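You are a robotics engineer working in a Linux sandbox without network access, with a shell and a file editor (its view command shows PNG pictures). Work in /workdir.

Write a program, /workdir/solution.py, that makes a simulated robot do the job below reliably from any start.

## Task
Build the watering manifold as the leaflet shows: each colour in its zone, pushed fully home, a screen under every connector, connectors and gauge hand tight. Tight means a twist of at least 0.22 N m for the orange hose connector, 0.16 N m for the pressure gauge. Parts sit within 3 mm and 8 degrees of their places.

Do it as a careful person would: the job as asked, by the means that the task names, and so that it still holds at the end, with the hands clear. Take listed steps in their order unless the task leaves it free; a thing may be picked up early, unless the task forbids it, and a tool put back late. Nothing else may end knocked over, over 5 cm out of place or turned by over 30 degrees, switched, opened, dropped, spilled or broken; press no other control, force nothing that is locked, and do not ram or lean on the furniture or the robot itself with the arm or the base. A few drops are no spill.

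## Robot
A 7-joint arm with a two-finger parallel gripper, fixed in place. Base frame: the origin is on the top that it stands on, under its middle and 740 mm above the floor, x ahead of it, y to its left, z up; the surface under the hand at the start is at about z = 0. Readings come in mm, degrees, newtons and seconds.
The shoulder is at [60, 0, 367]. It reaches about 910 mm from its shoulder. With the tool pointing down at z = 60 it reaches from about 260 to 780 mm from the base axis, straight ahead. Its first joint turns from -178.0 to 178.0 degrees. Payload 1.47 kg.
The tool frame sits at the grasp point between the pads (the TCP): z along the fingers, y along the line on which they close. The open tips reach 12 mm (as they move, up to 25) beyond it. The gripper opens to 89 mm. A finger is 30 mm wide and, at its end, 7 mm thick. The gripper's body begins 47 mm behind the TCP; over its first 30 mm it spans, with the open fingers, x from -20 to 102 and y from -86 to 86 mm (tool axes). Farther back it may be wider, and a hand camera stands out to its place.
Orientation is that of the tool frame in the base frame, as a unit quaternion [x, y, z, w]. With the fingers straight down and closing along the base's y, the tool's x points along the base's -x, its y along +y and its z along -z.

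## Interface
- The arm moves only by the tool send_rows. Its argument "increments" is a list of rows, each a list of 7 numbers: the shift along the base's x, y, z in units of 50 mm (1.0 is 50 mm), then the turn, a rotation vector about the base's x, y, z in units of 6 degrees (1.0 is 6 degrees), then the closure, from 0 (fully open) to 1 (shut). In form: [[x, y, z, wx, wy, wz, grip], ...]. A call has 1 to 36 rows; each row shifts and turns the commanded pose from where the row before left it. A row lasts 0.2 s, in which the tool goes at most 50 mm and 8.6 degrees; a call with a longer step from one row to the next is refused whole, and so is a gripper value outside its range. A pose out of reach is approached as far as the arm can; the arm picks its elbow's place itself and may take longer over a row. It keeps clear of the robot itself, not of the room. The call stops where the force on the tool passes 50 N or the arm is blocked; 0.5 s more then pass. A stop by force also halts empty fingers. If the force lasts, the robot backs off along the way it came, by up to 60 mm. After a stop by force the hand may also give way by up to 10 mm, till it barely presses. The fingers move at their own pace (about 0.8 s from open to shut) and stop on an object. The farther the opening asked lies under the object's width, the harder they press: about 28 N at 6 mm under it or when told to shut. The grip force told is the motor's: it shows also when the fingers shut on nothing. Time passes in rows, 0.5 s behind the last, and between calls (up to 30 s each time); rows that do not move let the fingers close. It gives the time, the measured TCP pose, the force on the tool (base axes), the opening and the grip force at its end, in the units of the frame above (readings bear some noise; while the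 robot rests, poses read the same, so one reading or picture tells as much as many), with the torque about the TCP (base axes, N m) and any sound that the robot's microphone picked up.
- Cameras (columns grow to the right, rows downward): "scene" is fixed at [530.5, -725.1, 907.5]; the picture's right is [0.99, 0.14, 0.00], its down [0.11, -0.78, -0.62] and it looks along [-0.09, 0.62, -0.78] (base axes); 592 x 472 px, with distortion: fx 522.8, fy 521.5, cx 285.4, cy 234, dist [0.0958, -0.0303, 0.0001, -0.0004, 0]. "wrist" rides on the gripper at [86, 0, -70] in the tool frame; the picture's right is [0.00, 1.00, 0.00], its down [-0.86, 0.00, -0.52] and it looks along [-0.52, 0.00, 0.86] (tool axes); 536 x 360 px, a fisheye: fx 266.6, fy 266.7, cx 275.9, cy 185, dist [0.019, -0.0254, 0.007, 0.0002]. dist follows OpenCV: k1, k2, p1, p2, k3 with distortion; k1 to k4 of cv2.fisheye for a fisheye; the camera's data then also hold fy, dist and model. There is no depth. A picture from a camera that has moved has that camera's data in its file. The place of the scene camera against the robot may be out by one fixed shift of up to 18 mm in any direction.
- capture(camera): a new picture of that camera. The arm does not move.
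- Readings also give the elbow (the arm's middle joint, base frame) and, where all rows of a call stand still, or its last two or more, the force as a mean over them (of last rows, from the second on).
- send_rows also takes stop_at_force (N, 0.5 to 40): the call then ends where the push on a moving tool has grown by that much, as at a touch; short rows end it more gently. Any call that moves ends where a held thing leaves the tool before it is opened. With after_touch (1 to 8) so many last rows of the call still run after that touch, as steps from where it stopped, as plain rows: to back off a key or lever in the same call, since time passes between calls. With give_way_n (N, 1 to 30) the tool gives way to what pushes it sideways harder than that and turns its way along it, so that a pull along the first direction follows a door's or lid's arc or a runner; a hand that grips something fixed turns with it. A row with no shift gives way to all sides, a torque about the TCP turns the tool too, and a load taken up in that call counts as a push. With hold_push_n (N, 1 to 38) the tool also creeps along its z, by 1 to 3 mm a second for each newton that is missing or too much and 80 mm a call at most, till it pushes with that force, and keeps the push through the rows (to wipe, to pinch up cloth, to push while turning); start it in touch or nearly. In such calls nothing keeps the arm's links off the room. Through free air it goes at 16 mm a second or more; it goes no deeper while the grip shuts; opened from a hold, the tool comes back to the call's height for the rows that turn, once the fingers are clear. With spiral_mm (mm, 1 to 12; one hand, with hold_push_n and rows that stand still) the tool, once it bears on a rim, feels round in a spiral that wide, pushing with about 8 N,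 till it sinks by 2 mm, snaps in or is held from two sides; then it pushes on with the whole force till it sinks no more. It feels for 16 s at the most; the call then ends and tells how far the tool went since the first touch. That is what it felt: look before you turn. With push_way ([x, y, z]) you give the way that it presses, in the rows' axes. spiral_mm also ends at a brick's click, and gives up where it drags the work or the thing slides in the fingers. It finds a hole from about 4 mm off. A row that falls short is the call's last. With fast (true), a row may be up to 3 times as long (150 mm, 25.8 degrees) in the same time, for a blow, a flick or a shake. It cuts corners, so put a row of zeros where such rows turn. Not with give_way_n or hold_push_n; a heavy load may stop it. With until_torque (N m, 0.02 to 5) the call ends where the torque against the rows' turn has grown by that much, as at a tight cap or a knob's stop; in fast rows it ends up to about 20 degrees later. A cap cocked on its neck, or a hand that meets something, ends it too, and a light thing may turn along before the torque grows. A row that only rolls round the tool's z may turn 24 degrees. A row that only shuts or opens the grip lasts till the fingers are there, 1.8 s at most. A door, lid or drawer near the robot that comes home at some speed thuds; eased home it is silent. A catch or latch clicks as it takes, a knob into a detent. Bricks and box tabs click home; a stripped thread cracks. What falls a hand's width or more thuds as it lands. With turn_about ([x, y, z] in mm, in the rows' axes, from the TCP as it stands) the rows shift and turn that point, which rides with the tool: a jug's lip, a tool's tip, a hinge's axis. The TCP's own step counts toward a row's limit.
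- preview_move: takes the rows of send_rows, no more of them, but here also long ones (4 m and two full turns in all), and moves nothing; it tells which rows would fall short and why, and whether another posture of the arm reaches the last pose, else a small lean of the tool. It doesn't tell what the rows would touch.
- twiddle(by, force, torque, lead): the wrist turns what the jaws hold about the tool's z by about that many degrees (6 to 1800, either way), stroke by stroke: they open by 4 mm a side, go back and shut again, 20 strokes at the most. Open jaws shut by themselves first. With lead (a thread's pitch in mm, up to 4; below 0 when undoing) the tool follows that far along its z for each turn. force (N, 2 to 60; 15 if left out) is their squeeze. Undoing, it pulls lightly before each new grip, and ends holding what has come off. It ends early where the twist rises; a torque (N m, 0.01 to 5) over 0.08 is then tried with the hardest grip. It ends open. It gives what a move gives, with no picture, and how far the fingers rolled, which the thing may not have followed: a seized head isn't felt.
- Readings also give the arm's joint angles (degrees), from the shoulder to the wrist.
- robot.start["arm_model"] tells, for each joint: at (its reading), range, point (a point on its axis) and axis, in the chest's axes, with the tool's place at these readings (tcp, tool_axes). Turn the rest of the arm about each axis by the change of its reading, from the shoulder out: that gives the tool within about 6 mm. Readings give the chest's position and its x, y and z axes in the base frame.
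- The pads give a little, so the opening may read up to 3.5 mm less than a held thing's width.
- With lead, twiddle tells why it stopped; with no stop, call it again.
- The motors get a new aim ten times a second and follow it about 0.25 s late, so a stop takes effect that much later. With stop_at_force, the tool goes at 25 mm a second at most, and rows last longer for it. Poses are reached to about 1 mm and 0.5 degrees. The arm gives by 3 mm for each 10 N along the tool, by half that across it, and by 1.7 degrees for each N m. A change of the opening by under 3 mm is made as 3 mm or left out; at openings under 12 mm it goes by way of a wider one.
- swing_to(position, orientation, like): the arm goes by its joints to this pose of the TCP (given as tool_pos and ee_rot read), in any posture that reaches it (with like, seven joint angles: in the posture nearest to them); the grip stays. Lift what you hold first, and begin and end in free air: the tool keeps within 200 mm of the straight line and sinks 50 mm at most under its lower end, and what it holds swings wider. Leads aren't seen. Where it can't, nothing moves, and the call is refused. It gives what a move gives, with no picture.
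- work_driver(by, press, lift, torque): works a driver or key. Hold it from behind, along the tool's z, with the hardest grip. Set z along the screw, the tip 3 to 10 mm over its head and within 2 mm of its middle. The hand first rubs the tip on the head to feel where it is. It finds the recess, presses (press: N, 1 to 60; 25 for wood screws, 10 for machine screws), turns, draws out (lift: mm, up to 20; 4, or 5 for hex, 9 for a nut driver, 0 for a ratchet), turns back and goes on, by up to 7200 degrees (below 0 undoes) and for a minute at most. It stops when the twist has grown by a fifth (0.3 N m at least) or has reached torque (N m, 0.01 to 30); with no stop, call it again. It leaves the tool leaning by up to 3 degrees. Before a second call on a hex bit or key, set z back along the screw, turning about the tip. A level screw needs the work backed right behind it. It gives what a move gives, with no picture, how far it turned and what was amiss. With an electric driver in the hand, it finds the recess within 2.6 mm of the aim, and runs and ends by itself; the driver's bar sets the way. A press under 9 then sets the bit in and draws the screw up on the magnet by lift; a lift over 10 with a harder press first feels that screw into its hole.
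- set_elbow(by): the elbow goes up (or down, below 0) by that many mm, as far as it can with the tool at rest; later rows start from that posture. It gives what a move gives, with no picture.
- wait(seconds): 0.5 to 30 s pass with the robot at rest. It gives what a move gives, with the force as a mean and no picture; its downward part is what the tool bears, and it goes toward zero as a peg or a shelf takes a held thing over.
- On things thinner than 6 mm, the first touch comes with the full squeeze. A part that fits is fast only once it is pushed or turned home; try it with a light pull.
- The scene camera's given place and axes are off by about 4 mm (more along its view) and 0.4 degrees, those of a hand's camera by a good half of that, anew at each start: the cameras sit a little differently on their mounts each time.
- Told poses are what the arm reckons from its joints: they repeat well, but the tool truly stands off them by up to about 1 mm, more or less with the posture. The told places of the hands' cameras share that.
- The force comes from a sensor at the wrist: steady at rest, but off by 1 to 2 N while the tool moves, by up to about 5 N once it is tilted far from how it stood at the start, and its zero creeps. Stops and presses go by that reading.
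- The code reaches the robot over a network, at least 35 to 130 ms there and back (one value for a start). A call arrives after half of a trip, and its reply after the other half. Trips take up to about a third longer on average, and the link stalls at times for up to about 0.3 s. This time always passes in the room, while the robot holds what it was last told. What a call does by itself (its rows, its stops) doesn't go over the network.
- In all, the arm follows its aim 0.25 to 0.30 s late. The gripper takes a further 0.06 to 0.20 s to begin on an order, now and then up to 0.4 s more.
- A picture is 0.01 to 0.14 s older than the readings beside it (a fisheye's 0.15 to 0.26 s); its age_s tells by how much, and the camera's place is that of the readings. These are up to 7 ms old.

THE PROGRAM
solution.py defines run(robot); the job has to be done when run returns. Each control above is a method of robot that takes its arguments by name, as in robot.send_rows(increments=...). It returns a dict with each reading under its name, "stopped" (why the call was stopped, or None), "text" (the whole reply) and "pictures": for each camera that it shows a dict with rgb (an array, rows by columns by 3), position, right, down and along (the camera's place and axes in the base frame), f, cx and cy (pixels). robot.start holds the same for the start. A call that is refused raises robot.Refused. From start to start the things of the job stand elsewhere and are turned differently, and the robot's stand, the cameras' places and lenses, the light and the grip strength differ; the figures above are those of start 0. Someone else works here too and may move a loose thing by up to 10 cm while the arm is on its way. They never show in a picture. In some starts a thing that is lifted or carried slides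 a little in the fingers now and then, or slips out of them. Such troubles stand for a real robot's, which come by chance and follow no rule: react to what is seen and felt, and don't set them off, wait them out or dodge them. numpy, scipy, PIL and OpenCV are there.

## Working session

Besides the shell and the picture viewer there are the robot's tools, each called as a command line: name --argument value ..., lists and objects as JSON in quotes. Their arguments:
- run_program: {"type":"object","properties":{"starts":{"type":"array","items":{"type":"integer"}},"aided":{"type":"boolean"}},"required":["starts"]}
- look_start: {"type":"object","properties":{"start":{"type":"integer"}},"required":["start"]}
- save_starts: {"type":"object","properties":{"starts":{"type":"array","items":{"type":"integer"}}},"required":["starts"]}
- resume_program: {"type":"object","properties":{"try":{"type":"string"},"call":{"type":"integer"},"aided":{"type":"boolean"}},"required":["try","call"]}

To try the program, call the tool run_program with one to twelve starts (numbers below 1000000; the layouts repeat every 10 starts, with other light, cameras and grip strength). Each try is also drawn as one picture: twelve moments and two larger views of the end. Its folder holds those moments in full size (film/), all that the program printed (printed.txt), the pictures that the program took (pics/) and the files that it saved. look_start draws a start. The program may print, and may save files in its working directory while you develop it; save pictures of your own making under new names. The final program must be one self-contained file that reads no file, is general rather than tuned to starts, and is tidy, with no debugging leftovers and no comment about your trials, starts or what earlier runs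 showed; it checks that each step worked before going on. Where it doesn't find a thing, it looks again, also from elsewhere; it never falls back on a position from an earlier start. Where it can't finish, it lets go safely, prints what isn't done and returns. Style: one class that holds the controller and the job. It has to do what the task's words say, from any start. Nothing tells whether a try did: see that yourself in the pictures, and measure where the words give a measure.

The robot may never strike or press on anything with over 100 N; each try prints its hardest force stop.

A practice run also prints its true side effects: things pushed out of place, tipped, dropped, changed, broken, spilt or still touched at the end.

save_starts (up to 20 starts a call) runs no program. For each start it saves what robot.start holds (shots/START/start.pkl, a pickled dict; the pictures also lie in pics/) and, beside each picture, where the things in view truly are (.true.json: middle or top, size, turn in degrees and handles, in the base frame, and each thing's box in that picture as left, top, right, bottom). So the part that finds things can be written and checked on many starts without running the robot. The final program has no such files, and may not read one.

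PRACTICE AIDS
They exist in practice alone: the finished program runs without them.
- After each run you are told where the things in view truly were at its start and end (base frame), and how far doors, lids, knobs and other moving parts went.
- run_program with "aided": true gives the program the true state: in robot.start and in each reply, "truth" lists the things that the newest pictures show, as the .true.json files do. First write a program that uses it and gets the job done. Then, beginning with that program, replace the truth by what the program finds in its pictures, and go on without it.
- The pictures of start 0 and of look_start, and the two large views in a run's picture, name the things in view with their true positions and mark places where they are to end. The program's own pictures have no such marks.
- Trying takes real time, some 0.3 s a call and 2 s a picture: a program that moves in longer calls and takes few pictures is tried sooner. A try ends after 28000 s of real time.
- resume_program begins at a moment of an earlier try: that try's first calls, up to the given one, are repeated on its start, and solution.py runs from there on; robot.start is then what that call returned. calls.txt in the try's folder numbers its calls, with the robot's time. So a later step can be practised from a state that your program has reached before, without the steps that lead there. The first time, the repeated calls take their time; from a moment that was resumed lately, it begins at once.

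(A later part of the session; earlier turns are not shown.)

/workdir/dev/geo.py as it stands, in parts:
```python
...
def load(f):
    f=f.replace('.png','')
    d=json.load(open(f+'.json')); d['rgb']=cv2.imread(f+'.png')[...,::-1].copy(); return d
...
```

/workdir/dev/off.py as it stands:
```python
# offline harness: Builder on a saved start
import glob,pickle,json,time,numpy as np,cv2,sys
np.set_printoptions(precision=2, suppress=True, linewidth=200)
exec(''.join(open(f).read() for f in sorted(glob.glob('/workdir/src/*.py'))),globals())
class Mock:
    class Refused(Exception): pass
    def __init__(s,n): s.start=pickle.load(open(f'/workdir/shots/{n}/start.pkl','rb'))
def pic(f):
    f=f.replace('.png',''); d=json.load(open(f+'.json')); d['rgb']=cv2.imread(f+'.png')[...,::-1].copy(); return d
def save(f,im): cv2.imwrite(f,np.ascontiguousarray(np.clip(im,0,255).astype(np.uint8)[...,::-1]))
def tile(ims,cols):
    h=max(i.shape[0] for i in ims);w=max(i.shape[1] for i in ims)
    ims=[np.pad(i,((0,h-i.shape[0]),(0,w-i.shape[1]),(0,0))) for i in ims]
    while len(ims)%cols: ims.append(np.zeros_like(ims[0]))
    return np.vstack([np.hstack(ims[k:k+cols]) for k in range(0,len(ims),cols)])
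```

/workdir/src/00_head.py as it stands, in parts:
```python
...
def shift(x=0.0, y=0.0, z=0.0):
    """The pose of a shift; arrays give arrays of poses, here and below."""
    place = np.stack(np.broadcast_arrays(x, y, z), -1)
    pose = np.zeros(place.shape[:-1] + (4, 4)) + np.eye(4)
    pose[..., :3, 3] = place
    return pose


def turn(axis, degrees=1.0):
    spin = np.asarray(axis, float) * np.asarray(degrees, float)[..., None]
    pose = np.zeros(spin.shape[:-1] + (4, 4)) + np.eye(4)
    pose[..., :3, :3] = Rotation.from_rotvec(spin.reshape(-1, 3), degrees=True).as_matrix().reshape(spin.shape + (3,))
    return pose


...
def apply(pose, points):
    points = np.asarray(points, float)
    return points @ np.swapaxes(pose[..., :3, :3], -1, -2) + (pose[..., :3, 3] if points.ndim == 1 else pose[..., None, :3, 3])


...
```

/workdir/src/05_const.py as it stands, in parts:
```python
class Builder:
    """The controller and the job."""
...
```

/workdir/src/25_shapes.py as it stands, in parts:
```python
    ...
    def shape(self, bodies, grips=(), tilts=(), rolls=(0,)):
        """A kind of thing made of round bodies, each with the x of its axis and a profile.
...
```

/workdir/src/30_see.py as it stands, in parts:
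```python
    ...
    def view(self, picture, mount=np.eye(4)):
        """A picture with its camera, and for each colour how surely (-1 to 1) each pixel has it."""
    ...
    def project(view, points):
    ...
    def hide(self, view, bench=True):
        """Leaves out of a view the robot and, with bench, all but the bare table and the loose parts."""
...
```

run_program --starts '[0,1,2,3,4,5,6,7,8,9]' --aided true

```text
start 0: the program ran to its end; ended at 51 s after 43 calls; force stops 0; side effects: none; picture: runs/028_start0/film.png
truly, at the start (base frame, mm): filter screen middle [271.0, -112.0, 9.0], turned -98.0 degrees; filter screen middle [426.0, 260.0, 9.0], turned -134.0 degrees; filter screen middle [524.0, -161.0, 8.0], turned -78.0 degrees; white riser middle [481.0, 110.0, 13.0], turned 27.0 degrees; red shut-off valve middle [469.0, -308.0, 16.0], turned 68.0 degrees; orange hose connector middle [349.0, 134.0, 20.0], turned 77.0 degrees; grey riser middle [439.0, -69.0, 13.0], turned 34.0 degrees; blue shut-off valve middle [698.0, -292.0, 16.0], turned 153.0 degrees; orange hose connector middle [491.0, 249.0, 20.0], turned 44.0 degrees; purple riser middle [648.0, -52.0, 13.0], turned 22.0 degrees; green shut-off valve middle [725.0, -144.0, 19.0], turned -105.0 degrees; orange hose connector middle [874.0, -121.0, 20.0], turned 150.0 degrees; pressure gauge middle [617.0, -225.0, 22.0], turned -131.0 degrees; white stem plug middle [353.0, 282.0, 7.0], turned 135.0 degrees; blue stem plug middle [349.0, 342.0, 7.0], turned 135.0 degrees; yellow stem plug middle [356.0, 222.0, 7.0], turned 135.0 degrees
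truly, at the end (base frame, mm): filter screen middle [271.0, -112.0, 9.0], turned -98.0 degrees; filter screen middle [426.0, 260.0, 9.0], turned -134.0 degrees; filter screen middle [524.0, -161.0, 8.0], turned -78.0 degrees; white riser middle [481.0, 110.0, 13.0], turned 27.0 degrees; red shut-off valve middle [469.0, -308.0, 16.0], turned 68.0 degrees; orange hose connector middle [349.0, 134.0, 20.0], turned 77.0 degrees; grey riser middle [439.0, -69.0, 13.0], turned 34.0 degrees; blue shut-off valve middle [698.0, -292.0, 16.0], turned 153.0 degrees; orange hose connector middle [491.0, 249.0, 20.0], turned 44.0 degrees; purple riser middle [648.0, -52.0, 13.0], turned 22.0 degrees; green shut-off valve middle [725.0, -144.0, 19.0], turned -105.0 degrees; orange hose connector middle [874.0, -121.0, 20.0], turned 150.0 degrees; pressure gauge middle [617.0, -225.0, 22.0], turned -131.0 degrees; manifold leaflet middle [711.0, 89.0, 133.0], turned -45.0 degrees; plywood screen holder middle [465.0, -158.0, 13.0], turned -45.0 degrees; yellow stem plug middle [356.0, 222.0, 7.0], turned 135.0 degrees
find clock 1.2 real 2 cpu 1 [  32.5   -2.4    6.2  117.5    0.2   65.  -141.4]
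find clock 5.2 real 6 cpu 1 [  -5.7   11.3  -13.6  112.3   14.2   66.3 -146.3]
rough [548.16944908 -71.97099283   0.        ] -46.93960847203094
cal clock 8.8 real 9 cpu 1 [ -11.4   15.1   -5.4  133.1   23.    37.7 -125.5]
cal clock 18.7 real 16 cpu 1 [  9.1  51.  -35.7  81.6  28.2  73.7 146.8]
cal clock 22.6 real 19 cpu 2 [  7.6  47.3 -11.2  84.1 -14.   70.8  91.7]
cal clock 29.0 real 24 cpu 2 [ -8.8  36.7 -35.4 160.2 -61.7 -62.8  24.4]
SETBACK the labels are not seen well enough
fine [548.16944908 -71.97099283   0.        ] -46.93960847203094 [0. 0. 0. 0. 0. 0.]
sweep clock 34.9 real 29 cpu 2 [ 32.1 -11.   -0.5 145.8 -21.2  43.8  76.4]
sweep clock 38.1 real 32 cpu 2 [  1.8 -26.5   5.7 157.   -8.7  67.1 129.8]
sweep clock 41.3 real 35 cpu 2 [-13.3  -8.3  -9.8 141.9 -20.4  47.8 111.5]
sweep clock 44.3 real 37 cpu 3 [-21.6  27.4 -10.1  96.7 -11.   54.7  96.1]
sweep clock 47.5 real 40 cpu 3 [ -8.   36.8  -2.5  83.  -15.9  53.3  89.9]
sweep clock 50.8 real 43 cpu 3 [ 4.50e+00  2.34e+01 -1.00e-01  1.01e+02 -1.66e+01  6.33e+01  1.02e+02]

start 1: the program ran to its end; ended at 49 s after 43 calls; force stops 0; side effects: none; picture: runs/028_start1/film.png
truly, at the start (base frame, mm): filter screen middle [387.0, 176.0, 9.0], turned -10.0 degrees; filter screen middle [298.0, 70.0, 9.0], turned 89.0 degrees; filter screen middle [448.0, 141.0, 9.0], turned 110.0 degrees; white riser middle [556.0, 33.0, 13.0], turned 35.0 degrees; red shut-off valve middle [648.0, -52.0, 16.0], turned 133.0 degrees; orange hose connector middle [296.0, -174.0, 20.0], turned -7.0 degrees; grey riser middle [395.0, 86.0, 13.0], turned 110.0 degrees; blue shut-off valve middle [726.0, -116.0, 16.0], turned -19.0 degrees; orange hose connector middle [226.0, -105.0, 20.0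], turned -82.0 degrees; purple riser middle [340.0, -14.0, 13.0], turned 14.0 degrees; green shut-off valve middle [707.0, -273.0, 16.0], turned -47.0 degrees; orange hose connector middle [388.0, -226.0, 20.0], turned 88.0 degrees; pressure gauge middle [489.0, -349.0, 22.0], turned 63.0 degrees; yellow stem plug middle [356.0, 222.0, 7.0], turned 135.0 degrees; white stem plug middle [353.0, 282.0, 7.0], turned 135.0 degrees; white tube middle [263.0, 192.0, 4.0]
truly, at the end (base frame, mm): filter screen middle [387.0, 176.0, 9.0], turned -10.0 degrees; filter screen middle [298.0, 70.0, 9.0], turned 89.0 degrees; filter screen middle [448.0, 141.0, 9.0], turned 110.0 degrees; white riser middle [556.0, 33.0, 13.0], turned 35.0 degrees; red shut-off valve middle [648.0, -52.0, 16.0], turned 133.0 degrees; orange hose connector middle [296.0, -174.0, 20.0], turned -7.0 degrees; grey riser middle [395.0, 86.0, 13.0], turned 110.0 degrees; blue shut-off valve middle [726.0, -116.0, 16.0], turned -19.0 degrees; orange hose connector middle [226.0, -105.0, 20.0], turned -82.0 degrees; purple riser middle [340.0, -14.0, 13.0], turned 14.0 degrees; green shut-off valve middle [707.0, -273.0, 16.0], turned -47.0 degrees; orange hose connector middle [388.0, -226.0, 20.0], turned 88.0 degrees; pressure gauge middle [489.0, -349.0, 22.0], turned 63.0 degrees; manifold leaflet middle [711.0, 89.0, 133.0], turned -45.0 degrees; plywood screen holder middle [465.0, -158.0, 13.0], turned -45.0 degrees; yellow stem plug middle [356.0, 222.0, 7.0], turned 135.0 degrees
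find clock 1.2 real 2 cpu 0 [  46.1  -19.1   -6.8  145.8   -2.7   53.1 -138.7]
find clock 4.6 real 5 cpu 1 [ -14.5    5.    -4.6  120.7   15.1   59.5 -117.4]
rough [551.8578239  -69.59719539   0.        ] -45.32667376378765
cal clock 7.2 real 8 cpu 1 [ -19.5   15.4    2.6  132.7   20.    37.5 -123.5]
cal clock 16.9 real 14 cpu 1 [ 10.8  53.1 -38.7  79.7  31.1  75.5 145.9]
cal clock 20.8 real 18 cpu 1 [  7.7  48.5 -11.   82.  -14.1  71.9  91.7]
cal clock 27.0 real 22 cpu 2 [-13.2  35.  -31.3 159.9 -61.9 -60.2  23.1]
SETBACK the labels are not seen well enough
fine [551.8578239  -69.59719539   0.        ] -45.32667376378765 [0. 0. 0. 0. 0. 0.]
sweep clock 32.7 real 27 cpu 2 [ 28.  -11.7   3.7 146.6 -19.9  43.3  75.1]
sweep clock 36.8 real 31 cpu 2 [ -8.2 -25.2   1.8 155.3  -4.4  67.6 144.2]
sweep clock 40.1 real 33 cpu 2 [-17.2  -1.2  -4.1 133.4 -16.6  55.  140.1]
sweep clock 42.9 real 36 cpu 2 [-24.9  28.7  -5.4  94.1 -13.1  56.1  98.3]
sweep clock 46.0 real 39 cpu 3 [-10.1  38.    1.4  81.  -19.   54.5  92.2]
sweep clock 49.1 real 41 cpu 3 [  1.4  23.8   4.  100.2 -18.7  64.  103.6]

start 2: the program ran to its end; ended at 38 s after 38 calls; force stops 0; side effects: none; picture: runs/028_start2/film.png
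truly, at the start (base frame, mm): filter screen middle [570.0, 243.0, 7.0], turned 10.0 degrees; filter screen middle [363.0, 126.0, 7.0], turned -149.0 degrees; filter screen middle [407.0, -24.0, 7.0], turned -169.0 degrees; white riser middle [711.0, 258.0, 11.0], turned -162.0 degrees; red shut-off valve middle [218.0, 172.0, 14.0], turned 81.0 degrees; orange hose connector middle [460.0, -5.0, 18.0], turned -70.0 degrees; grey riser middle [587.0, 323.0, 11.0], turned -55.0 degrees; blue shut-off valve middle [346.0, -20.0, 14.0], turned 1.0 degrees; orange hose connector middle [675.0, 72.0, 18.0], turned 149.0 degrees; purple riser middle [618.0, -6.0, 11.0], turned 94.0 degrees; green shut-off valve middle [294.0, 366.0, 14.0], turned 180.0 degrees; orange hose connector middle [459.0, 296.0, 18.0], turned 144.0 degrees; pressure gauge middle [317.0, 270.0, 20.0], turned 60.0 degrees; plywood screen holder middle [460.0, 183.0, 11.0], turned 180.0 degrees; manifold leaflet middle [460.0, -166.0, 131.0], turned -180.0 degrees
truly, at the end (base frame, mm): filter screen middle [570.0, 243.0, 7.0], turned 10.0 degrees; filter screen middle [363.0, 126.0, 7.0], turned -149.0 degrees; filter screen middle [407.0, -24.0, 7.0], turned -169.0 degrees; white riser middle [711.0, 258.0, 11.0], turned -162.0 degrees; red shut-off valve middle [218.0, 172.0, 14.0], turned 81.0 degrees; orange hose connector middle [460.0, -5.0, 18.0], turned -70.0 degrees; grey riser middle [587.0, 323.0, 11.0], turned -55.0 degrees; blue shut-off valve middle [346.0, -20.0, 14.0], turned 1.0 degrees; orange hose connector middle [675.0, 72.0, 18.0], turned 149.0 degrees; purple riser middle [618.0, -6.0, 11.0], turned 94.0 degrees; green shut-off valve middle [294.0, 366.0, 14.0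], turned 180.0 degrees; orange hose connector middle [459.0, 296.0, 18.0], turned 144.0 degrees; pressure gauge middle [317.0, 270.0, 20.0], turned 60.0 degrees; manifold leaflet middle [460.0, -166.0, 131.0], turned -180.0 degrees; plywood screen holder middle [460.0, 183.0, 11.0], turned 180.0 degrees; yellow stem plug middle [805.0, -9.0, 5.0], turned 0.0 degrees
find clock 1.2 real 2 cpu 1 [  61.1  -27.7  -35.   147.3  -18.5   57.4 -140.5]
find clock 4.3 real 6 cpu 1 [  26.     7.5  -17.9  116.6    9.4   68.4 -146. ]
rough [ 4.54774653e+02  6.36061972e+01 -3.55271368e-15] 178.63360401870023
cal clock 7.3 real 9 cpu 1 [   8.6   17.5   -4.6  130.5   26.8   34.1 -108.4]
cal clock 11.3 real 12 cpu 1 [ -22.5   22.8   40.5  127.8  -19.2   53.2 -146.9]
cal clock 14.5 real 14 cpu 2 [  40.6    7.5    9.6  157.7  -80.    42.7 -138.3]
cal clock 20.2 real 18 cpu 2 [  9.2  29.2   1.7 108.1   2.4  57.6   9.2]
(np.float64(0.34106133271232947), np.float64(372.969801402529))
fine [459.64271834  60.29271863   1.27592734] -179.9342453605358 [-0.45105488  3.03954008  0.3025081  -0.22898744 -0.08373062 -0.21093679]
sweep clock 22.7 real 21 cpu 2 [  2.7  24.4  -1.8 103.4   0.8  39.1   0.8]
sweep clock 25.3 real 23 cpu 2 [19.4 33.3  4.  89.3 -3.4 44.1 -5.5]
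sweep clock 28.4 real 25 cpu 2 [ 27.8  -2.7   8.3 139.7  -5.6  29.9  10.5]
sweep clock 32.3 real 28 cpu 2 [ 58.1 -14.7   8.4 147.3 -14.4  53.5 104.8]
sweep clock 35.2 real 31 cpu 3 [ 13.6 -22.    1.6 153.1  -7.9  67.9 138. ]
sweep clock 37.9 real 34 cpu 3 [ 10.1   0.2   1.6 131.  -13.2  57.1 140.2]

start 3: the program ran to its end; ended at 58 s after 46 calls; force stops 0; side effects: none; picture: runs/028_start3/film.png
truly, at the start (base frame, mm): filter screen middle [720.0, -163.0, 9.0], turned 123.0 degrees; filter screen middle [461.0, -271.0, 9.0], turned -120.0 degrees; filter screen middle [560.0, -176.0, 9.0], turned -140.0 degrees; white riser middle [269.0, -139.0, 13.0], turned -108.0 degrees; red shut-off valve middle [817.0, -177.0, 16.0], turned -123.0 degrees; orange hose connector middle [299.0, 62.0, 20.0], turned 124.0 degrees; grey riser middle [538.0, 37.0, 13.0], turned 34.0 degrees; blue shut-off valve middle [380.0, -205.0, 16.0], turned -104.0 degrees; orange hose connector middle [220.0, -8.0, 20.0], turned 178.0 degrees; purple riser middle [417.0, 149.0, 13.0], turned -104.0 degrees; green shut-off valve middle [566.0, -369.0, 16.0], turned 96.0 degrees; orange hose connector middle [737.0, -245.0, 20.0], turned 126.0 degrees; pressure gauge middle [677.0, -103.0, 22.0], turned 43.0 degrees; plywood screen holder middle [465.0, -158.0, 13.0], turned -45.0 degrees
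truly, at the end (base frame, mm): filter screen middle [720.0, -163.0, 9.0], turned 123.0 degrees; filter screen middle [461.0, -271.0, 9.0], turned -120.0 degrees; filter screen middle [560.0, -176.0, 9.0], turned -140.0 degrees; white riser middle [269.0, -139.0, 13.0], turned -108.0 degrees; red shut-off valve middle [817.0, -177.0, 16.0], turned -123.0 degrees; orange hose connector middle [299.0, 62.0, 20.0], turned 124.0 degrees; grey riser middle [538.0, 37.0, 13.0], turned 34.0 degrees; blue shut-off valve middle [380.0, -205.0, 16.0], turned -104.0 degrees; orange hose connector middle [220.0, -8.0, 20.0], turned 178.0 degrees; purple riser middle [417.0, 149.0, 13.0], turned -104.0 degrees; green shut-off valve middle [566.0, -369.0, 16.0], turned 96.0 degrees; orange hose connector middle [737.0, -245.0, 20.0], turned 126.0 degrees; pressure gauge middle [677.0, -103.0, 22.0], turned 43.0 degrees; manifold leaflet middle [689.0, 99.0, 133.0], turned -46.0 degrees; plywood screen holder middle [465.0, -158.0, 13.0], turned -45.0 degrees; yellow stem plug middle [356.0, 222.0, 7.0], turned 135.0 degrees
find clock 1.4 real 3 cpu 1 [-36.1   0.5  -1.3 124.2   0.   55.3 142.6]
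find clock 4.3 real 6 cpu 1 [-18.2   6.3  13.8 119.4 -16.9  59.9 125.1]
rough [551.57483158 -72.36455974   0.        ] -45.46561728732322
cal clock 14.2 real 13 cpu 1 [  -7.2   15.9   -9.9  132.    25.    38.9 -127.2]
cal clock 24.5 real 20 cpu 2 [  8.5  52.2 -35.6  79.4  28.5  74.8 146.8]
cal clock 28.7 real 23 cpu 2 [  7.7  48.3 -11.1  82.4 -14.4  71.6  91.6]
cal clock 35.4 real 28 cpu 2 [-12.7  35.4 -32.2 159.6 -62.3 -60.7  23.1]
(np.float64(0.23022211708585155), np.float64(305.49168235612245))
fine [551.86930856 -70.75432045   3.07613704] -44.91136598832685 [ 0.42444432 -0.06476077 -0.62559189  0.0099622  -0.01911094 -0.17894505]
sweep clock 41.5 real 33 cpu 2 [ 32.4 -12.4  -0.8 146.6 -21.2  44.5  75.9]
sweep clock 45.9 real 37 cpu 2 [ -7.8 -25.4   0.9 154.9  -5.   68.3 144. ]
sweep clock 48.6 real 39 cpu 2 [-16.3  -1.1  -5.1 132.8 -16.7  55.5 139.4]
sweep clock 51.7 real 42 cpu 3 [-32.3  29.2   3.8  92.6 -18.3  58.  101.2]
sweep clock 54.3 real 44 cpu 3 [-15.6  38.5   9.5  80.  -24.8  56.7  95.2]
sweep clock 57.8 real 47 cpu 3 [ -6.   24.1  12.6  99.8 -22.2  65.3 105.6]

start 4: the program ran to its end; ended at 55 s after 44 calls; force stops 0; side effects: none; picture: runs/028_start4/film.png
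truly, at the start (base frame, mm): filter screen middle [40.0, -429.0, 9.0], turned 151.0 degrees; filter screen middle [322.0, -190.0, 9.0], turned -19.0 degrees; filter screen middle [320.0, -256.0, 9.0], turned -162.0 degrees; white riser middle [100.0, -345.0, 13.0], turned 85.0 degrees; red shut-off valve middle [38.0, -700.0, 16.0], turned 171.0 degrees; orange hose connector middle [374.0, -455.0, 20.0], turned 136.0 degrees; grey riser middle [374.0, -335.0, 13.0], turned -35.0 degrees; blue shut-off valve middle [45.0, -513.0, 16.0], turned 52.0 degrees; orange hose connector middle [80.0, -280.0, 20.0], turned 82.0 degrees; purple riser middle [149.0, -219.0, 13.0], turned 158.0 degrees; green shut-off valve middle [197.0, -705.0, 16.0], turned 6.0 degrees; orange hose connector middle [86.0, -607.0, 20.0], turned 38.0 degrees; pressure gauge middle [271.0, -712.0, 22.0], turned -93.0 degrees; plywood screen holder middle [167.0, -490.0, 13.0], turned -90.0 degrees
truly, at the end (base frame, mm): filter screen middle [40.0, -429.0, 9.0], turned 151.0 degrees; filter screen middle [322.0, -190.0, 9.0], turned -19.0 degrees; filter screen middle [320.0, -256.0, 9.0], turned -162.0 degrees; white riser middle [100.0, -345.0, 13.0], turned 85.0 degrees; red shut-off valve middle [38.0, -700.0, 16.0], turned 171.0 degrees; orange hose connector middle [374.0, -455.0, 20.0], turned 136.0 degrees; grey riser middle [374.0, -335.0, 13.0], turned -35.0 degrees; blue shut-off valve middle [45.0, -513.0, 16.0], turned 52.0 degrees; orange hose connector middle [80.0, -280.0, 20.0], turned 82.0 degrees; purple riser middle [149.0, -219.0, 13.0], turned 158.0 degrees; green shut-off valve middle [197.0, -705.0, 16.0], turned 6.0 degrees; orange hose connector middle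 [86.0, -607.0, 20.0], turned 38.0 degrees; pressure gauge middle [271.0, -712.0, 22.0], turned -93.0 degrees; manifold leaflet middle [516.0, -490.0, 133.0], turned -90.0 degrees; plywood screen holder middle [167.0, -490.0, 13.0], turned -90.0 degrees; yellow stem plug middle [359.0, -145.0, 7.0], turned 90.0 degrees
find clock 1.2 real 2 cpu 1 [-104.8   -6.7    2.2  119.5    0.3   67.2   77.3]
find clock 4.5 real 6 cpu 1 [-81.    3.6  17.7 125.8 -16.3  42.7  68.1]
rough [ 2.89085382e+02 -4.95434827e+02  3.55271368e-15] -90.17902188749161
cal clock 11.5 real 11 cpu 1 [-111.5   44.3   49.2  103.6  -31.1   61.8 -138.8]
cal clock 21.1 real 18 cpu 2 [-55.4  43.  -10.8  87.8  -5.2  55.6 119.4]
cal clock 25.9 real 22 cpu 2 [-79.5  51.6   9.5  70.   -3.2  73.1  18.5]
cal clock 32.8 real 27 cpu 2 [-130.4   43.5   28.9  122.5   49.1   48.9 -148.5]
(np.float64(0.24873380542190246), np.float64(353.2366598613089))
fine [ 290.7364982  -489.80421263    2.37813104] -90.04050029633288 [ 2.68116631  2.77326472 -3.21248922 -0.46716005  0.20425578  0.05884543]
sweep clock 37.2 real 31 cpu 2 [ -60.1    7.7   14.3  121.2    5.4   66.4 -137.2]
sweep clock 40.5 real 34 cpu 2 [ -77.4  -10.8   -8.4  142.2    3.2   66.5 -145.8]
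sweep clock 44.0 real 37 cpu 2 [ -86.9   14.8   -9.   112.4   16.4   60.3 -135.2]
sweep clock 46.9 real 40 cpu 3 [ -92.3   43.2   -4.1   71.1   21.2   63.6 -105.7]
sweep clock 50.8 real 43 cpu 3 [-63.5  46.8 -10.9  67.4  17.5  54.1 -49.5]
sweep clock 54.6 real 46 cpu 3 [-63.5  17.2  -3.9 111.4  18.1  47.8 -78.9]

start 5: the program ran to its end; ended at 40 s after 38 calls; force stops 0; side effects: none; picture: runs/028_start5/film.png
truly, at the start (base frame, mm): filter screen middle [420.0, 328.0, 7.0], turned 71.0 degrees; filter screen middle [794.0, -49.0, 7.0], turned 132.0 degrees; filter screen middle [785.0, 204.0, 7.0], turned 14.0 degrees; white riser middle [755.0, 52.0, 11.0], turned -154.0 degrees; red shut-off valve middle [506.0, -10.0, 17.0], turned 115.0 degrees; orange hose connector middle [718.0, 164.0, 18.0], turned -27.0 degrees; grey riser middle [644.0, 361.0, 11.0], turned 28.0 degrees; blue shut-off valve middle [413.0, -24.0, 14.0], turned 168.0 degrees; orange hose connector middle [687.0, 277.0, 18.0], turned 130.0 degrees; purple riser middle [523.0, 284.0, 11.0], turned -124.0 degrees; green shut-off valve middle [251.0, -21.0, 14.0], turned -60.0 degrees; orange hose connector middle [336.0, 139.0, 18.0], turned -102.0 degrees; pressure gauge middle [339.0, 332.0, 20.0], turned 106.0 degrees; plywood screen holder middle [510.0, 183.0, 11.0], turned 180.0 degrees
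truly, at the end (base frame, mm): filter screen middle [420.0, 328.0, 7.0], turned 71.0 degrees; filter screen middle [794.0, -49.0, 7.0], turned 132.0 degrees; filter screen middle [785.0, 204.0, 7.0], turned 14.0 degrees; white riser middle [755.0, 52.0, 11.0], turned -154.0 degrees; red shut-off valve middle [506.0, -10.0, 17.0], turned 115.0 degrees; orange hose connector middle [718.0, 164.0, 18.0], turned -27.0 degrees; grey riser middle [644.0, 361.0, 11.0], turned 28.0 degrees; blue shut-off valve middle [413.0, -24.0, 14.0], turned 168.0 degrees; orange hose connector middle [687.0, 277.0, 18.0], turned 130.0 degrees; purple riser middle [523.0, 284.0, 11.0], turned -124.0 degrees; green shut-off valve middle [251.0, -21.0, 14.0], turned -60.0 degrees; orange hose connector middle [336.0, 139.0, 18.0], turned -102.0 degrees; pressure gauge middle [339.0, 332.0, 20.0], turned 106.0 degrees; manifold leaflet middle [529.0, -169.0, 131.0], turned 180.0 degrees; plywood screen holder middle [510.0, 183.0, 11.0], turned 180.0 degrees; yellow stem plug middle [855.0, -9.0, 5.0], turned 0.0 degrees
find clock 1.2 real 2 cpu 1 [  32.3    3.8    7.2  114.4   -0.5   61.8 -140.3]
find clock 4.2 real 5 cpu 1 [   6.8   12.9    3.   109.4    6.8   69.4 -142.9]
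rough [510.28920896  60.00940055   0.        ] -179.65831006569937
cal clock 7.1 real 8 cpu 1 [   5.3   25.1   -2.5  118.4   23.2   38.1 -105.5]
cal clock 11.0 real 11 cpu 1 [ -21.2   31.1   38.7  115.7  -23.3   58.6 -147.4]
cal clock 14.3 real 14 cpu 2 [  32.1   11.6    9.3  151.7  -85.9   41.  -142.3]
cal clock 20.1 real 18 cpu 2 [ 8.1 37.9  1.8 93.4  1.7 63.3  8.5]
(np.float64(0.32720195934365953), np.float64(355.1088282806678))
fine [510.36808856  60.31816221   0.68040297] -179.98536726780964 [ 1.52931008 -1.08655461 -5.68134702 -0.08329606 -0.04863225 -0.01264267]
sweep clock 23.6 real 21 cpu 2 [ 1.7 33.9 -0.9 88.6  0.5 44.3  0.8]
sweep clock 26.0 real 24 cpu 2 [18.3 43.7  4.1 72.4 -3.8 50.6 -7.1]
sweep clock 30.1 real 27 cpu 2 [ 25.9   5.    6.7 130.8  -6.2  31.1   6.8]
sweep clock 33.5 real 30 cpu 2 [ 53.2 -17.2   8.1 151.7 -19.8  44.2  74.3]
sweep clock 36.9 real 33 cpu 3 [ 15.8 -22.6  -4.  152.8 -10.8  62.8 137.6]
sweep clock 40.2 real 35 cpu 3 [ 16.2  -1.2  -2.6 135.4 -22.9  46.5 120.9]

start 6: the program ran to its end; ended at 48 s after 42 calls; force stops 0; side effects: none; picture: runs/028_start6/film.png
truly, at the start (base frame, mm): filter screen middle [774.0, 96.0, 7.0], turned -157.0 degrees; filter screen middle [515.0, 378.0, 7.0], turned 61.0 degrees; filter screen middle [246.0, 334.0, 7.0], turned -55.0 degrees; white riser middle [409.0, 333.0, 11.0], turned -133.0 degrees; red shut-off valve middle [173.0, -63.0, 15.0], turned -176.0 degrees; orange hose connector middle [685.0, 149.0, 18.0], turned 75.0 degrees; grey riser middle [705.0, 225.0, 11.0], turned 91.0 degrees; blue shut-off valve middle [240.0, 156.0, 14.0], turned 16.0 degrees; orange hose connector middle [718.0, 16.0, 18.0], turned 7.0 degrees; purple riser middle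 [633.0, 335.0, 11.0], turned 54.0 degrees; green shut-off valve middle [252.0, 49.0, 14.0], turned -8.0 degrees; orange hose connector middle [320.0, 358.0, 18.0], turned 117.0 degrees; pressure gauge middle [403.0, 39.0, 20.0], turned 114.0 degrees; manifold leaflet middle [460.0, -112.0, 131.0], turned 179.0 degrees
truly, at the end (base frame, mm): filter screen middle [774.0, 96.0, 7.0], turned -157.0 degrees; filter screen middle [515.0, 378.0, 7.0], turned 61.0 degrees; filter screen middle [246.0, 334.0, 7.0], turned -55.0 degrees; white riser middle [409.0, 333.0, 11.0], turned -133.0 degrees; red shut-off valve middle [173.0, -63.0, 15.0], turned -176.0 degrees; orange hose connector middle [685.0, 149.0, 18.0], turned 75.0 degrees; grey riser middle [705.0, 225.0, 11.0], turned 91.0 degrees; blue shut-off valve middle [240.0, 156.0, 14.0], turned 16.0 degrees; orange hose connector middle [718.0, 16.0, 18.0], turned 7.0 degrees; purple riser middle [633.0, 335.0, 11.0], turned 54.0 degrees; green shut-off valve middle [252.0, 49.0, 14.0], turned -8.0 degrees; orange hose connector middle [320.0, 358.0, 18.0], turned 117.0 degrees; pressure gauge middle [403.0, 39.0, 20.0], turned 114.0 degrees; manifold leaflet middle [460.0, -112.0, 131.0], turned 179.0 degrees; plywood screen holder middle [460.0, 233.0, 11.0], turned 180.0 degrees; yellow stem plug middle [805.0, 41.0, 5.0], turned 0.0 degrees
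find clock 1.2 real 2 cpu 1 [-106.9  -51.3   72.1  129.5   49.4   77.4  121.9]
find clock 6.8 real 7 cpu 1 [  0.9   2.4  28.3 123.7 -14.4  61.5 127. ]
rough [465.31933537 106.31607546   0.        ] -179.00663548360916
cal clock 15.8 real 13 cpu 1 [ -1.4  19.5  10.7 128.5  18.4  31.5 -97.1]
cal clock 18.7 real 16 cpu 1 [ -19.7   27.7   42.7  122.5  -21.    55.5 -141.7]
cal clock 22.7 real 20 cpu 2 [  41.9   12.4   12.7  150.7  -75.    45.8 -140.9]
cal clock 28.7 real 24 cpu 2 [ 26.1  32.7 -12.5 103.3  12.   59.7   7. ]
(np.float64(0.30375133701642365), np.float64(381.8755929255743))
fine [4.62010455e+02 1.09511112e+02 2.14661886e-01] 179.9718963394729 [ 0.95707873  0.11788114  0.7258916  -0.10727268  0.00241966 -0.32353427]
sweep clock 32.0 real 27 cpu 2 [ 14.1  25.6  -9.3 102.    3.9  39.8   3.5]
sweep clock 34.5 real 30 cpu 2 [26.1 37.9  0.7 82.2 -2.4 46.3 -2.3]
sweep clock 38.3 real 32 cpu 2 [ 37.9   3.4   2.9 132.8  -9.4  31.2  17.9]
sweep clock 41.5 real 35 cpu 2 [ 58.8 -19.    8.  153.2 -14.6  41.3  77.3]
sweep clock 45.1 real 38 cpu 3 [ 30.2 -17.6  -6.3 149.2  -7.5  68.4 147.1]
sweep clock 48.4 real 41 cpu 3 [ 25.9   3.   -7.8 127.7 -11.6  58.8 145.3]

start 7: the program ran to its end; ended at 39 s after 37 calls; force stops 0; side effects: none; picture: runs/028_start7/film.png
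truly, at the start (base frame, mm): filter screen middle [572.0, 171.0, 7.0], turned 152.0 degrees; filter screen middle [379.0, 220.0, 15.0], turned 58.0 degrees; filter screen middle [675.0, 303.0, 7.0], turned -123.0 degrees; white riser middle [630.0, 409.0, 11.0], turned 156.0 degrees; red shut-off valve middle [442.0, 37.0, 17.0], turned 88.0 degrees; orange hose connector middle [674.0, 51.0, 18.0], turned -53.0 degrees; grey riser middle [614.0, 225.0, 11.0], turned 100.0 degrees; blue shut-off valve middle [209.0, 183.0, 14.0], turned -108.0 degrees; orange hose connector middle [520.0, 309.0, 18.0], turned -6.0 degrees; purple riser middle [373.0, 349.0, 11.0], turned 43.0 degrees; green shut-off valve middle [294.0, 18.0, 14.0], turned -131.0 degrees; orange hose connector middle [203.0, 103.0, 18.0], turned -90.0 degrees; pressure gauge middle [309.0, 196.0, 20.0], turned -62.0 degrees; plywood screen holder middle [410.0, 233.0, 11.0], turned 180.0 degrees; manifold leaflet middle [410.0, -116.0, 131.0], turned -180.0 degrees; yellow tube middle [755.0, 148.0, 3.0]
truly, at the end (base frame, mm): filter screen middle [572.0, 171.0, 7.0], turned 152.0 degrees; filter screen middle [379.0, 220.0, 15.0], turned 58.0 degrees; filter screen middle [675.0, 303.0, 7.0], turned -123.0 degrees; white riser middle [630.0, 409.0, 11.0], turned 156.0 degrees; red shut-off valve middle [442.0, 37.0, 17.0], turned 88.0 degrees; orange hose connector middle [674.0, 51.0, 18.0], turned -53.0 degrees; grey riser middle [614.0, 225.0, 11.0], turned 100.0 degrees; blue shut-off valve middle [209.0, 183.0, 14.0], turned -108.0 degrees; orange hose connector middle [520.0, 309.0, 18.0], turned -6.0 degrees; purple riser middle [373.0, 349.0, 11.0], turned 43.0 degrees; green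 shut-off valve middle [294.0, 18.0, 14.0], turned -131.0 degrees; orange hose connector middle [203.0, 103.0, 18.0], turned -90.0 degrees; pressure gauge middle [309.0, 196.0, 20.0], turned -62.0 degrees; manifold leaflet middle [410.0, -116.0, 131.0], turned -180.0 degrees; plywood screen holder middle [410.0, 233.0, 11.0], turned 180.0 degrees; yellow stem plug middle [755.0, 41.0, 5.0], turned 0.0 degrees
find clock 1.3 real 2 cpu 0 [  70.7  -12.4  -46.7  135.6  -11.2   53.4 -148.5]
find clock 4.6 real 5 cpu 1 [  29.3   -5.6  -16.2  132.3   12.4   61.3 -144.2]
rough [ 4.07294396e+02  1.12033461e+02 -3.55271368e-15] 178.74851181717636
cal clock 7.7 real 8 cpu 1 [  21.5   11.7   -9.3  139.7   30.6   29.4 -104.4]
cal clock 10.8 real 10 cpu 1 [  -8.    16.1   33.3  134.1   -9.5   49.2 -146.3]
cal clock 14.1 real 13 cpu 1 [  51.9    9.8   12.9  154.2  -66.5   47.4 -138.3]
cal clock 20.1 real 18 cpu 2 [ 24.1  23.9  -7.2 117.    8.9  54.   10.9]
(np.float64(0.3529006731391358), np.float64(310.61007838099687))
fine [410.55873354 110.37993556   0.79207425] -179.96473270206266 [-0.09261392  1.64297723  1.4144641  -0.06433812  0.15026716  0.17176881]
sweep clock 22.8 real 21 cpu 2 [ 1.13e+01  1.66e+01 -5.20e+00  1.15e+02  1.00e-01  3.56e+01  6.40e+00]
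sweep clock 25.6 real 23 cpu 2 [24.2 29.1  5.3 96.4 -6.3 41.4  2.3]
sweep clock 28.8 real 26 cpu 2 [ 34.9  -3.2  10.6 140.1  -9.3  31.   22.5]
sweep clock 32.3 real 29 cpu 2 [ 71.9 -13.7   8.6 147.3 -18.6  50.5  91.3]
sweep clock 35.6 real 32 cpu 2 [ 48.1 -22.1   4.3 155.3 -10.7  71.4 146.1]
sweep clock 39.1 real 35 cpu 3 [ 26.2 -10.   -4.8 142.6 -16.1  53.4 121.7]

start 8: the program ran to its end; ended at 46 s after 40 calls; force stops 0; side effects: none; picture: runs/028_start8/film.png
truly, at the start (base frame, mm): filter screen middle [347.0, -229.0, 9.0], turned -79.0 degrees; filter screen middle [119.0, -170.0, 9.0], turned 38.0 degrees; filter screen middle [431.0, 146.0, 9.0], turned 177.0 degrees; white riser middle [545.0, 34.0, 13.0], turned 171.0 degrees; red shut-off valve middle [195.0, -302.0, 16.0], turned -149.0 degrees; orange hose connector middle [361.0, 142.0, 20.0], turned 144.0 degrees; grey riser middle [437.0, -143.0, 13.0], turned 113.0 degrees; blue shut-off valve middle [214.0, 12.0, 16.0], turned -39.0 degrees; orange hose connector middle [691.0, -65.0, 20.0], turned 76.0 degrees; purple riser middle [491.0, 106.0, 13.0], turned -69.0 degrees; green shut-off valve middle [252.0, -405.0, 16.0], turned -135.0 degrees; orange hose connector middle [278.0, 60.0, 20.0], turned 160.0 degrees; pressure gauge middle [403.0, 38.0, 22.0], turned 53.0 degrees; yellow stem plug middle [495.0, 219.0, 7.0], turned 45.0 degrees; plywood screen holder middle [267.0, -40.0, 13.0], turned -135.0 degrees; yellow tube middle [571.0, 143.0, 5.0]
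truly, at the end (base frame, mm): filter screen middle [347.0, -229.0, 9.0], turned -79.0 degrees; filter screen middle [119.0, -170.0, 9.0], turned 38.0 degrees; filter screen middle [431.0, 146.0, 9.0], turned 177.0 degrees; white riser middle [545.0, 34.0, 13.0], turned 171.0 degrees; red shut-off valve middle [195.0, -302.0, 16.0], turned -149.0 degrees; orange hose connector middle [361.0, 142.0, 20.0], turned 144.0 degrees; grey riser middle [437.0, -143.0, 13.0], turned 113.0 degrees; blue shut-off valve middle [214.0, 12.0, 16.0], turned -39.0 degrees; orange hose connector middle [691.0, -65.0, 20.0], turned 76.0 degrees; purple riser middle [491.0, 106.0, 13.0], turned -69.0 degrees; green shut-off valve middle [252.0, -405.0, 16.0], turned -135.0 degrees; orange hose connector middle [278.0, 60.0, 20.0], turned 160.0 degrees; pressure gauge middle [403.0, 38.0, 22.0], turned 53.0 degrees; manifold leaflet middle [513.0, -287.0, 133.0], turned -135.0 degrees; plywood screen holder middle [267.0, -40.0, 13.0], turned -135.0 degrees; yellow stem plug middle [646.0, 68.0, 7.0], turned 45.0 degrees
find clock 1.3 real 2 cpu 0 [  65.5  -36.8  -37.1  134.8  -21.8   77.  -140.5]
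find clock 5.2 real 5 cpu 1 [  -0.4  -19.1  -23.7  143.3   -2.    67.9 -140.3]
rough [ 349.57449993 -127.19998131    0.        ] -135.91183915790327
cal clock 8.1 real 8 cpu 1 [ -17.1    5.2   -6.2  146.8   19.3   40.9 -128.2]
cal clock 18.5 real 15 cpu 1 [ -6.1   3.4 -22.1 148.6  -1.9  44.4 151.9]
cal clock 21.9 real 18 cpu 1 [-19.5  -5.1  -9.1 157.4  -4.4  38.5  93.2]
cal clock 26.2 real 22 cpu 2 [  1.1   0.8   9.8 154.7 -39.2  40.   39.7]
SETBACK the labels are not seen well enough
fine [ 349.57449993 -127.19998131    0.        ] -135.91183915790327 [0. 0. 0. 0. 0. 0.]
sweep clock 29.2 real 25 cpu 2 [-3.100e+00  1.000e-01  5.500e+00  1.367e+02 -1.100e+01  3.110e+01
  4.150e+01]
sweep clock 32.5 real 28 cpu 2 [ 35.6 -11.7   5.5 146.1 -18.7  46.1  83.4]
sweep clock 36.1 real 31 cpu 2 [ 20.1 -21.2   7.6 154.1  -5.8  71.6 148.3]
sweep clock 39.8 real 34 cpu 2 [-53.3 -14.8 -12.  151.1 -13.5  72.8 119.2]
sweep clock 42.6 real 37 cpu 3 [-44.5 -10.1  -5.7 143.  -17.6  52.7 111. ]
sweep clock 45.5 real 39 cpu 3 [-21.3 -15.4   6.2 148.7 -15.8  49.1 115.6]

start 9: the program ran to its end; ended at 42 s after 38 calls; force stops 0; side effects: none; picture: runs/028_start9/film.png
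truly, at the start (base frame, mm): filter screen middle [262.0, 226.0, 7.0], turned -34.0 degrees; filter screen middle [359.0, 255.0, 7.0], turned 115.0 degrees; filter screen middle [503.0, -23.0, 7.0], turned -158.0 degrees; white riser middle [524.0, 309.0, 11.0], turned 7.0 degrees; red shut-off valve middle [189.0, -28.0, 14.0], turned -51.0 degrees; orange hose connector middle [740.0, 140.0, 18.0], turned -96.0 degrees; grey riser middle [785.0, -104.0, 11.0], turned 70.0 degrees; blue shut-off valve middle [423.0, -16.0, 18.0], turned -132.0 degrees; orange hose connector middle [719.0, 65.0, 18.0], turned 134.0 degrees; purple riser middle [587.0, 130.0, 11.0], turned 90.0 degrees; green shut-off valve middle [367.0, 367.0, 14.0], turned -17.0 degrees; orange hose connector middle [457.0, 258.0, 18.0], turned -98.0 degrees; pressure gauge middle [657.0, 224.0, 20.0], turned 68.0 degrees; plywood screen holder middle [460.0, 183.0, 11.0], turned 180.0 degrees; manifold leaflet middle [460.0, -166.0, 131.0], turned -180.0 degrees
truly, at the end (base frame, mm): filter screen middle [262.0, 226.0, 7.0], turned -34.0 degrees; filter screen middle [359.0, 255.0, 7.0], turned 115.0 degrees; filter screen middle [503.0, -23.0, 7.0], turned -158.0 degrees; white riser middle [524.0, 309.0, 11.0], turned 7.0 degrees; red shut-off valve middle [189.0, -28.0, 14.0], turned -51.0 degrees; orange hose connector middle [740.0, 140.0, 18.0], turned -96.0 degrees; grey riser middle [785.0, -104.0, 11.0], turned 70.0 degrees; blue shut-off valve middle [423.0, -16.0, 18.0], turned -132.0 degrees; orange hose connector middle [719.0, 65.0, 18.0], turned 134.0 degrees; purple riser middle [587.0, 130.0, 11.0], turned 90.0 degrees; green shut-off valve middle [367.0, 367.0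, 14.0], turned -17.0 degrees; orange hose connector middle [457.0, 258.0, 18.0], turned -98.0 degrees; pressure gauge middle [657.0, 224.0, 20.0], turned 68.0 degrees; manifold leaflet middle [460.0, -166.0, 131.0], turned -180.0 degrees; plywood screen holder middle [460.0, 183.0, 11.0], turned 180.0 degrees; yellow tube middle [805.0, 98.0, 3.0]
find clock 1.3 real 3 cpu 1 [  94.6  -36.8  -64.6  127.2  -34.3   73.7 -133.8]
find clock 5.2 real 7 cpu 1 [  27.2   -2.7  -22.7  129.7   14.1   57.5 -123.9]
rough [455.30425012  68.87257841   0.        ] 179.9994594452381
cal clock 7.9 real 9 cpu 1 [   9.3   17.4   -4.5  130.6   26.9   33.7 -107.5]
cal clock 11.9 real 12 cpu 2 [ -21.9   22.9   40.5  127.4  -19.1   53.3 -146.7]
cal clock 15.3 real 15 cpu 2 [  41.2    8.2   10.   156.8  -78.7   43.2 -138.9]
cal clock 21.2 real 19 cpu 2 [ 10.2  28.7   1.4 108.7   2.6  57.    9.8]
SETBACK the labels are not seen well enough
fine [455.30425012  68.87257841   0.        ] 179.9994594452381 [0. 0. 0. 0. 0. 0.]
sweep clock 23.9 real 22 cpu 2 [  3.8  23.4  -2.2 105.1   0.7  38.2   1.3]
sweep clock 27.2 real 25 cpu 2 [21.2 32.9  2.6 90.4 -2.6 43.  -5.2]
sweep clock 31.1 real 28 cpu 2 [ 30.7  -2.2   6.6 139.2  -6.7  30.2  12.6]
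sweep clock 34.7 real 31 cpu 3 [ 59.7 -20.3  11.8 153.7 -16.8  47.5  81.4]
sweep clock 38.2 real 34 cpu 3 [ 24.8 -22.   -7.2 153.  -10.6  68.7 142.8]
sweep clock 41.5 real 36 cpu 3 [ 21.4  -0.2  -8.1 131.6 -13.3  57.3 141.8]
```

```bash
cd /workdir; ls runs/028_start0 runs/028_start0/pics | head -50; ls -la --time-style=full-iso runs/028_start*/printed.txt | awk '{print $7,$9}'
```

```text
runs/028_start0:
calls.txt
film
film.png
pics
printed.txt
rec.pkl
solution.py

runs/028_start0/pics:
000_scene.json
000_scene.png
000_wrist.json
000_wrist.png
001_scene.json
001_scene.png
003_wrist.json
003_wrist.png
007_wrist.json
007_wrist.png
010_wrist.json
010_wrist.png
018_wrist.json
018_wrist.png
023_wrist.json
023_wrist.png
029_wrist.json
029_wrist.png
034_wrist.json
034_wrist.png
037_wrist.json
037_wrist.png
041_wrist.json
041_wrist.png
044_wrist.json
044_wrist.png
048_wrist.json
048_wrist.png
051_wrist.json
051_wrist.png
02:57:06.226965635 runs/028_start0/printed.txt
02:57:02.422965474 runs/028_start1/printed.txt
02:56:45.718964770 runs/028_start2/printed.txt
02:56:59.554965353 runs/028_start3/printed.txt
02:56:57.982965287 runs/028_start4/printed.txt
02:56:58.698965317 runs/028_start5/printed.txt
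02:57:03.966965539 runs/028_start6/printed.txt
02:57:06.914965664 runs/028_start7/printed.txt
02:57:11.766965868 runs/028_start8/printed.txt
02:56:48.642964893 runs/028_start9/printed.txt
```

```bash
cd /workdir/dev && cat >> off.py <<'EOF'
MT={0:(550,-73,0,-45),1:(550,-73,0,-45),3:(550,-73,0,-45),2:(460,63,-2,180),9:(460,63,-2,180),5:(510,63,-2,180),6:(460,113,-2,180),7:(410,113,-2,180),4:(287,-490,0,-90),8:(352,-125,0,-135)}
def Mtrue(s): m=MT[s%10]; return shift(*m[:3])@turn(Z,m[3])
class Rec:
    class Refused(Exception): pass
    def __init__(s,f):
        d=pickle.load(open(f,'rb')); s.start=d['start']; s.rec=d['rec']
def mkview(b,r):
    v=b.view(r['pic'],b.mount); v.tool,v.gap,v.joints=r['tool'],r['gap'],r['joints']; return v
def dots(im,px,col,sc=1):
    for u,v in px:
        u=int(round((u+.5)*sc-.5));v=int(round((v+.5)*sc-.5))
        if 0<=u<im.shape[1] and 0<=v<im.shape[0]: im[v,u]=col
def plane(b,v,M,xr,yr,z,res):
    xs=np.arange(*xr,res);ys=np.arange(*yr,res)[::-1]
    P=np.stack(np.broadcast_arrays(xs[None,:],ys[:,None],z),-1).astype(float)
    uv=b.project(v,apply(M,P.reshape(-1,3))).reshape(len(ys),len(xs),2).astype(np.float32)
    return cv2.remap(v.rgb,uv[...,0],uv[...,1],cv2.INTER_CUBIC)
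EOF
cat > t5.py <<'EOF'
from off import *
ims=[]
for s in (0,2):
    R=Rec(f'../runs/028_start{s}/rec.pkl'); b=Builder(R); b.manifold=Mtrue(s)
    for r in R.rec:
        if r['tag']=='cal':
            v=b.hide(mkview(b,r),bench=False); im=v.rgb.copy(); im[v.hidden]*=.5
            rim = [(dx, dy) for dx in range(-30, 31, 3) for dy in (-10, 10)] + [(dx, dy) for dx in (-30, 30) for dy in (-6, -3, 0, 3, 6)]
            P=np.array([(x+dx,b.LABEL_Y+dy,b.LABEL_Z) for x in b.PORTS for dx,dy in rim])
            dots(im,b.project(v,apply(b.manifold,P)),(255,0,255)); ims.append(im)
save('../v/a.png',tile(ims,3))
EOF
python3 t5.py
```

```text
(no output)
```

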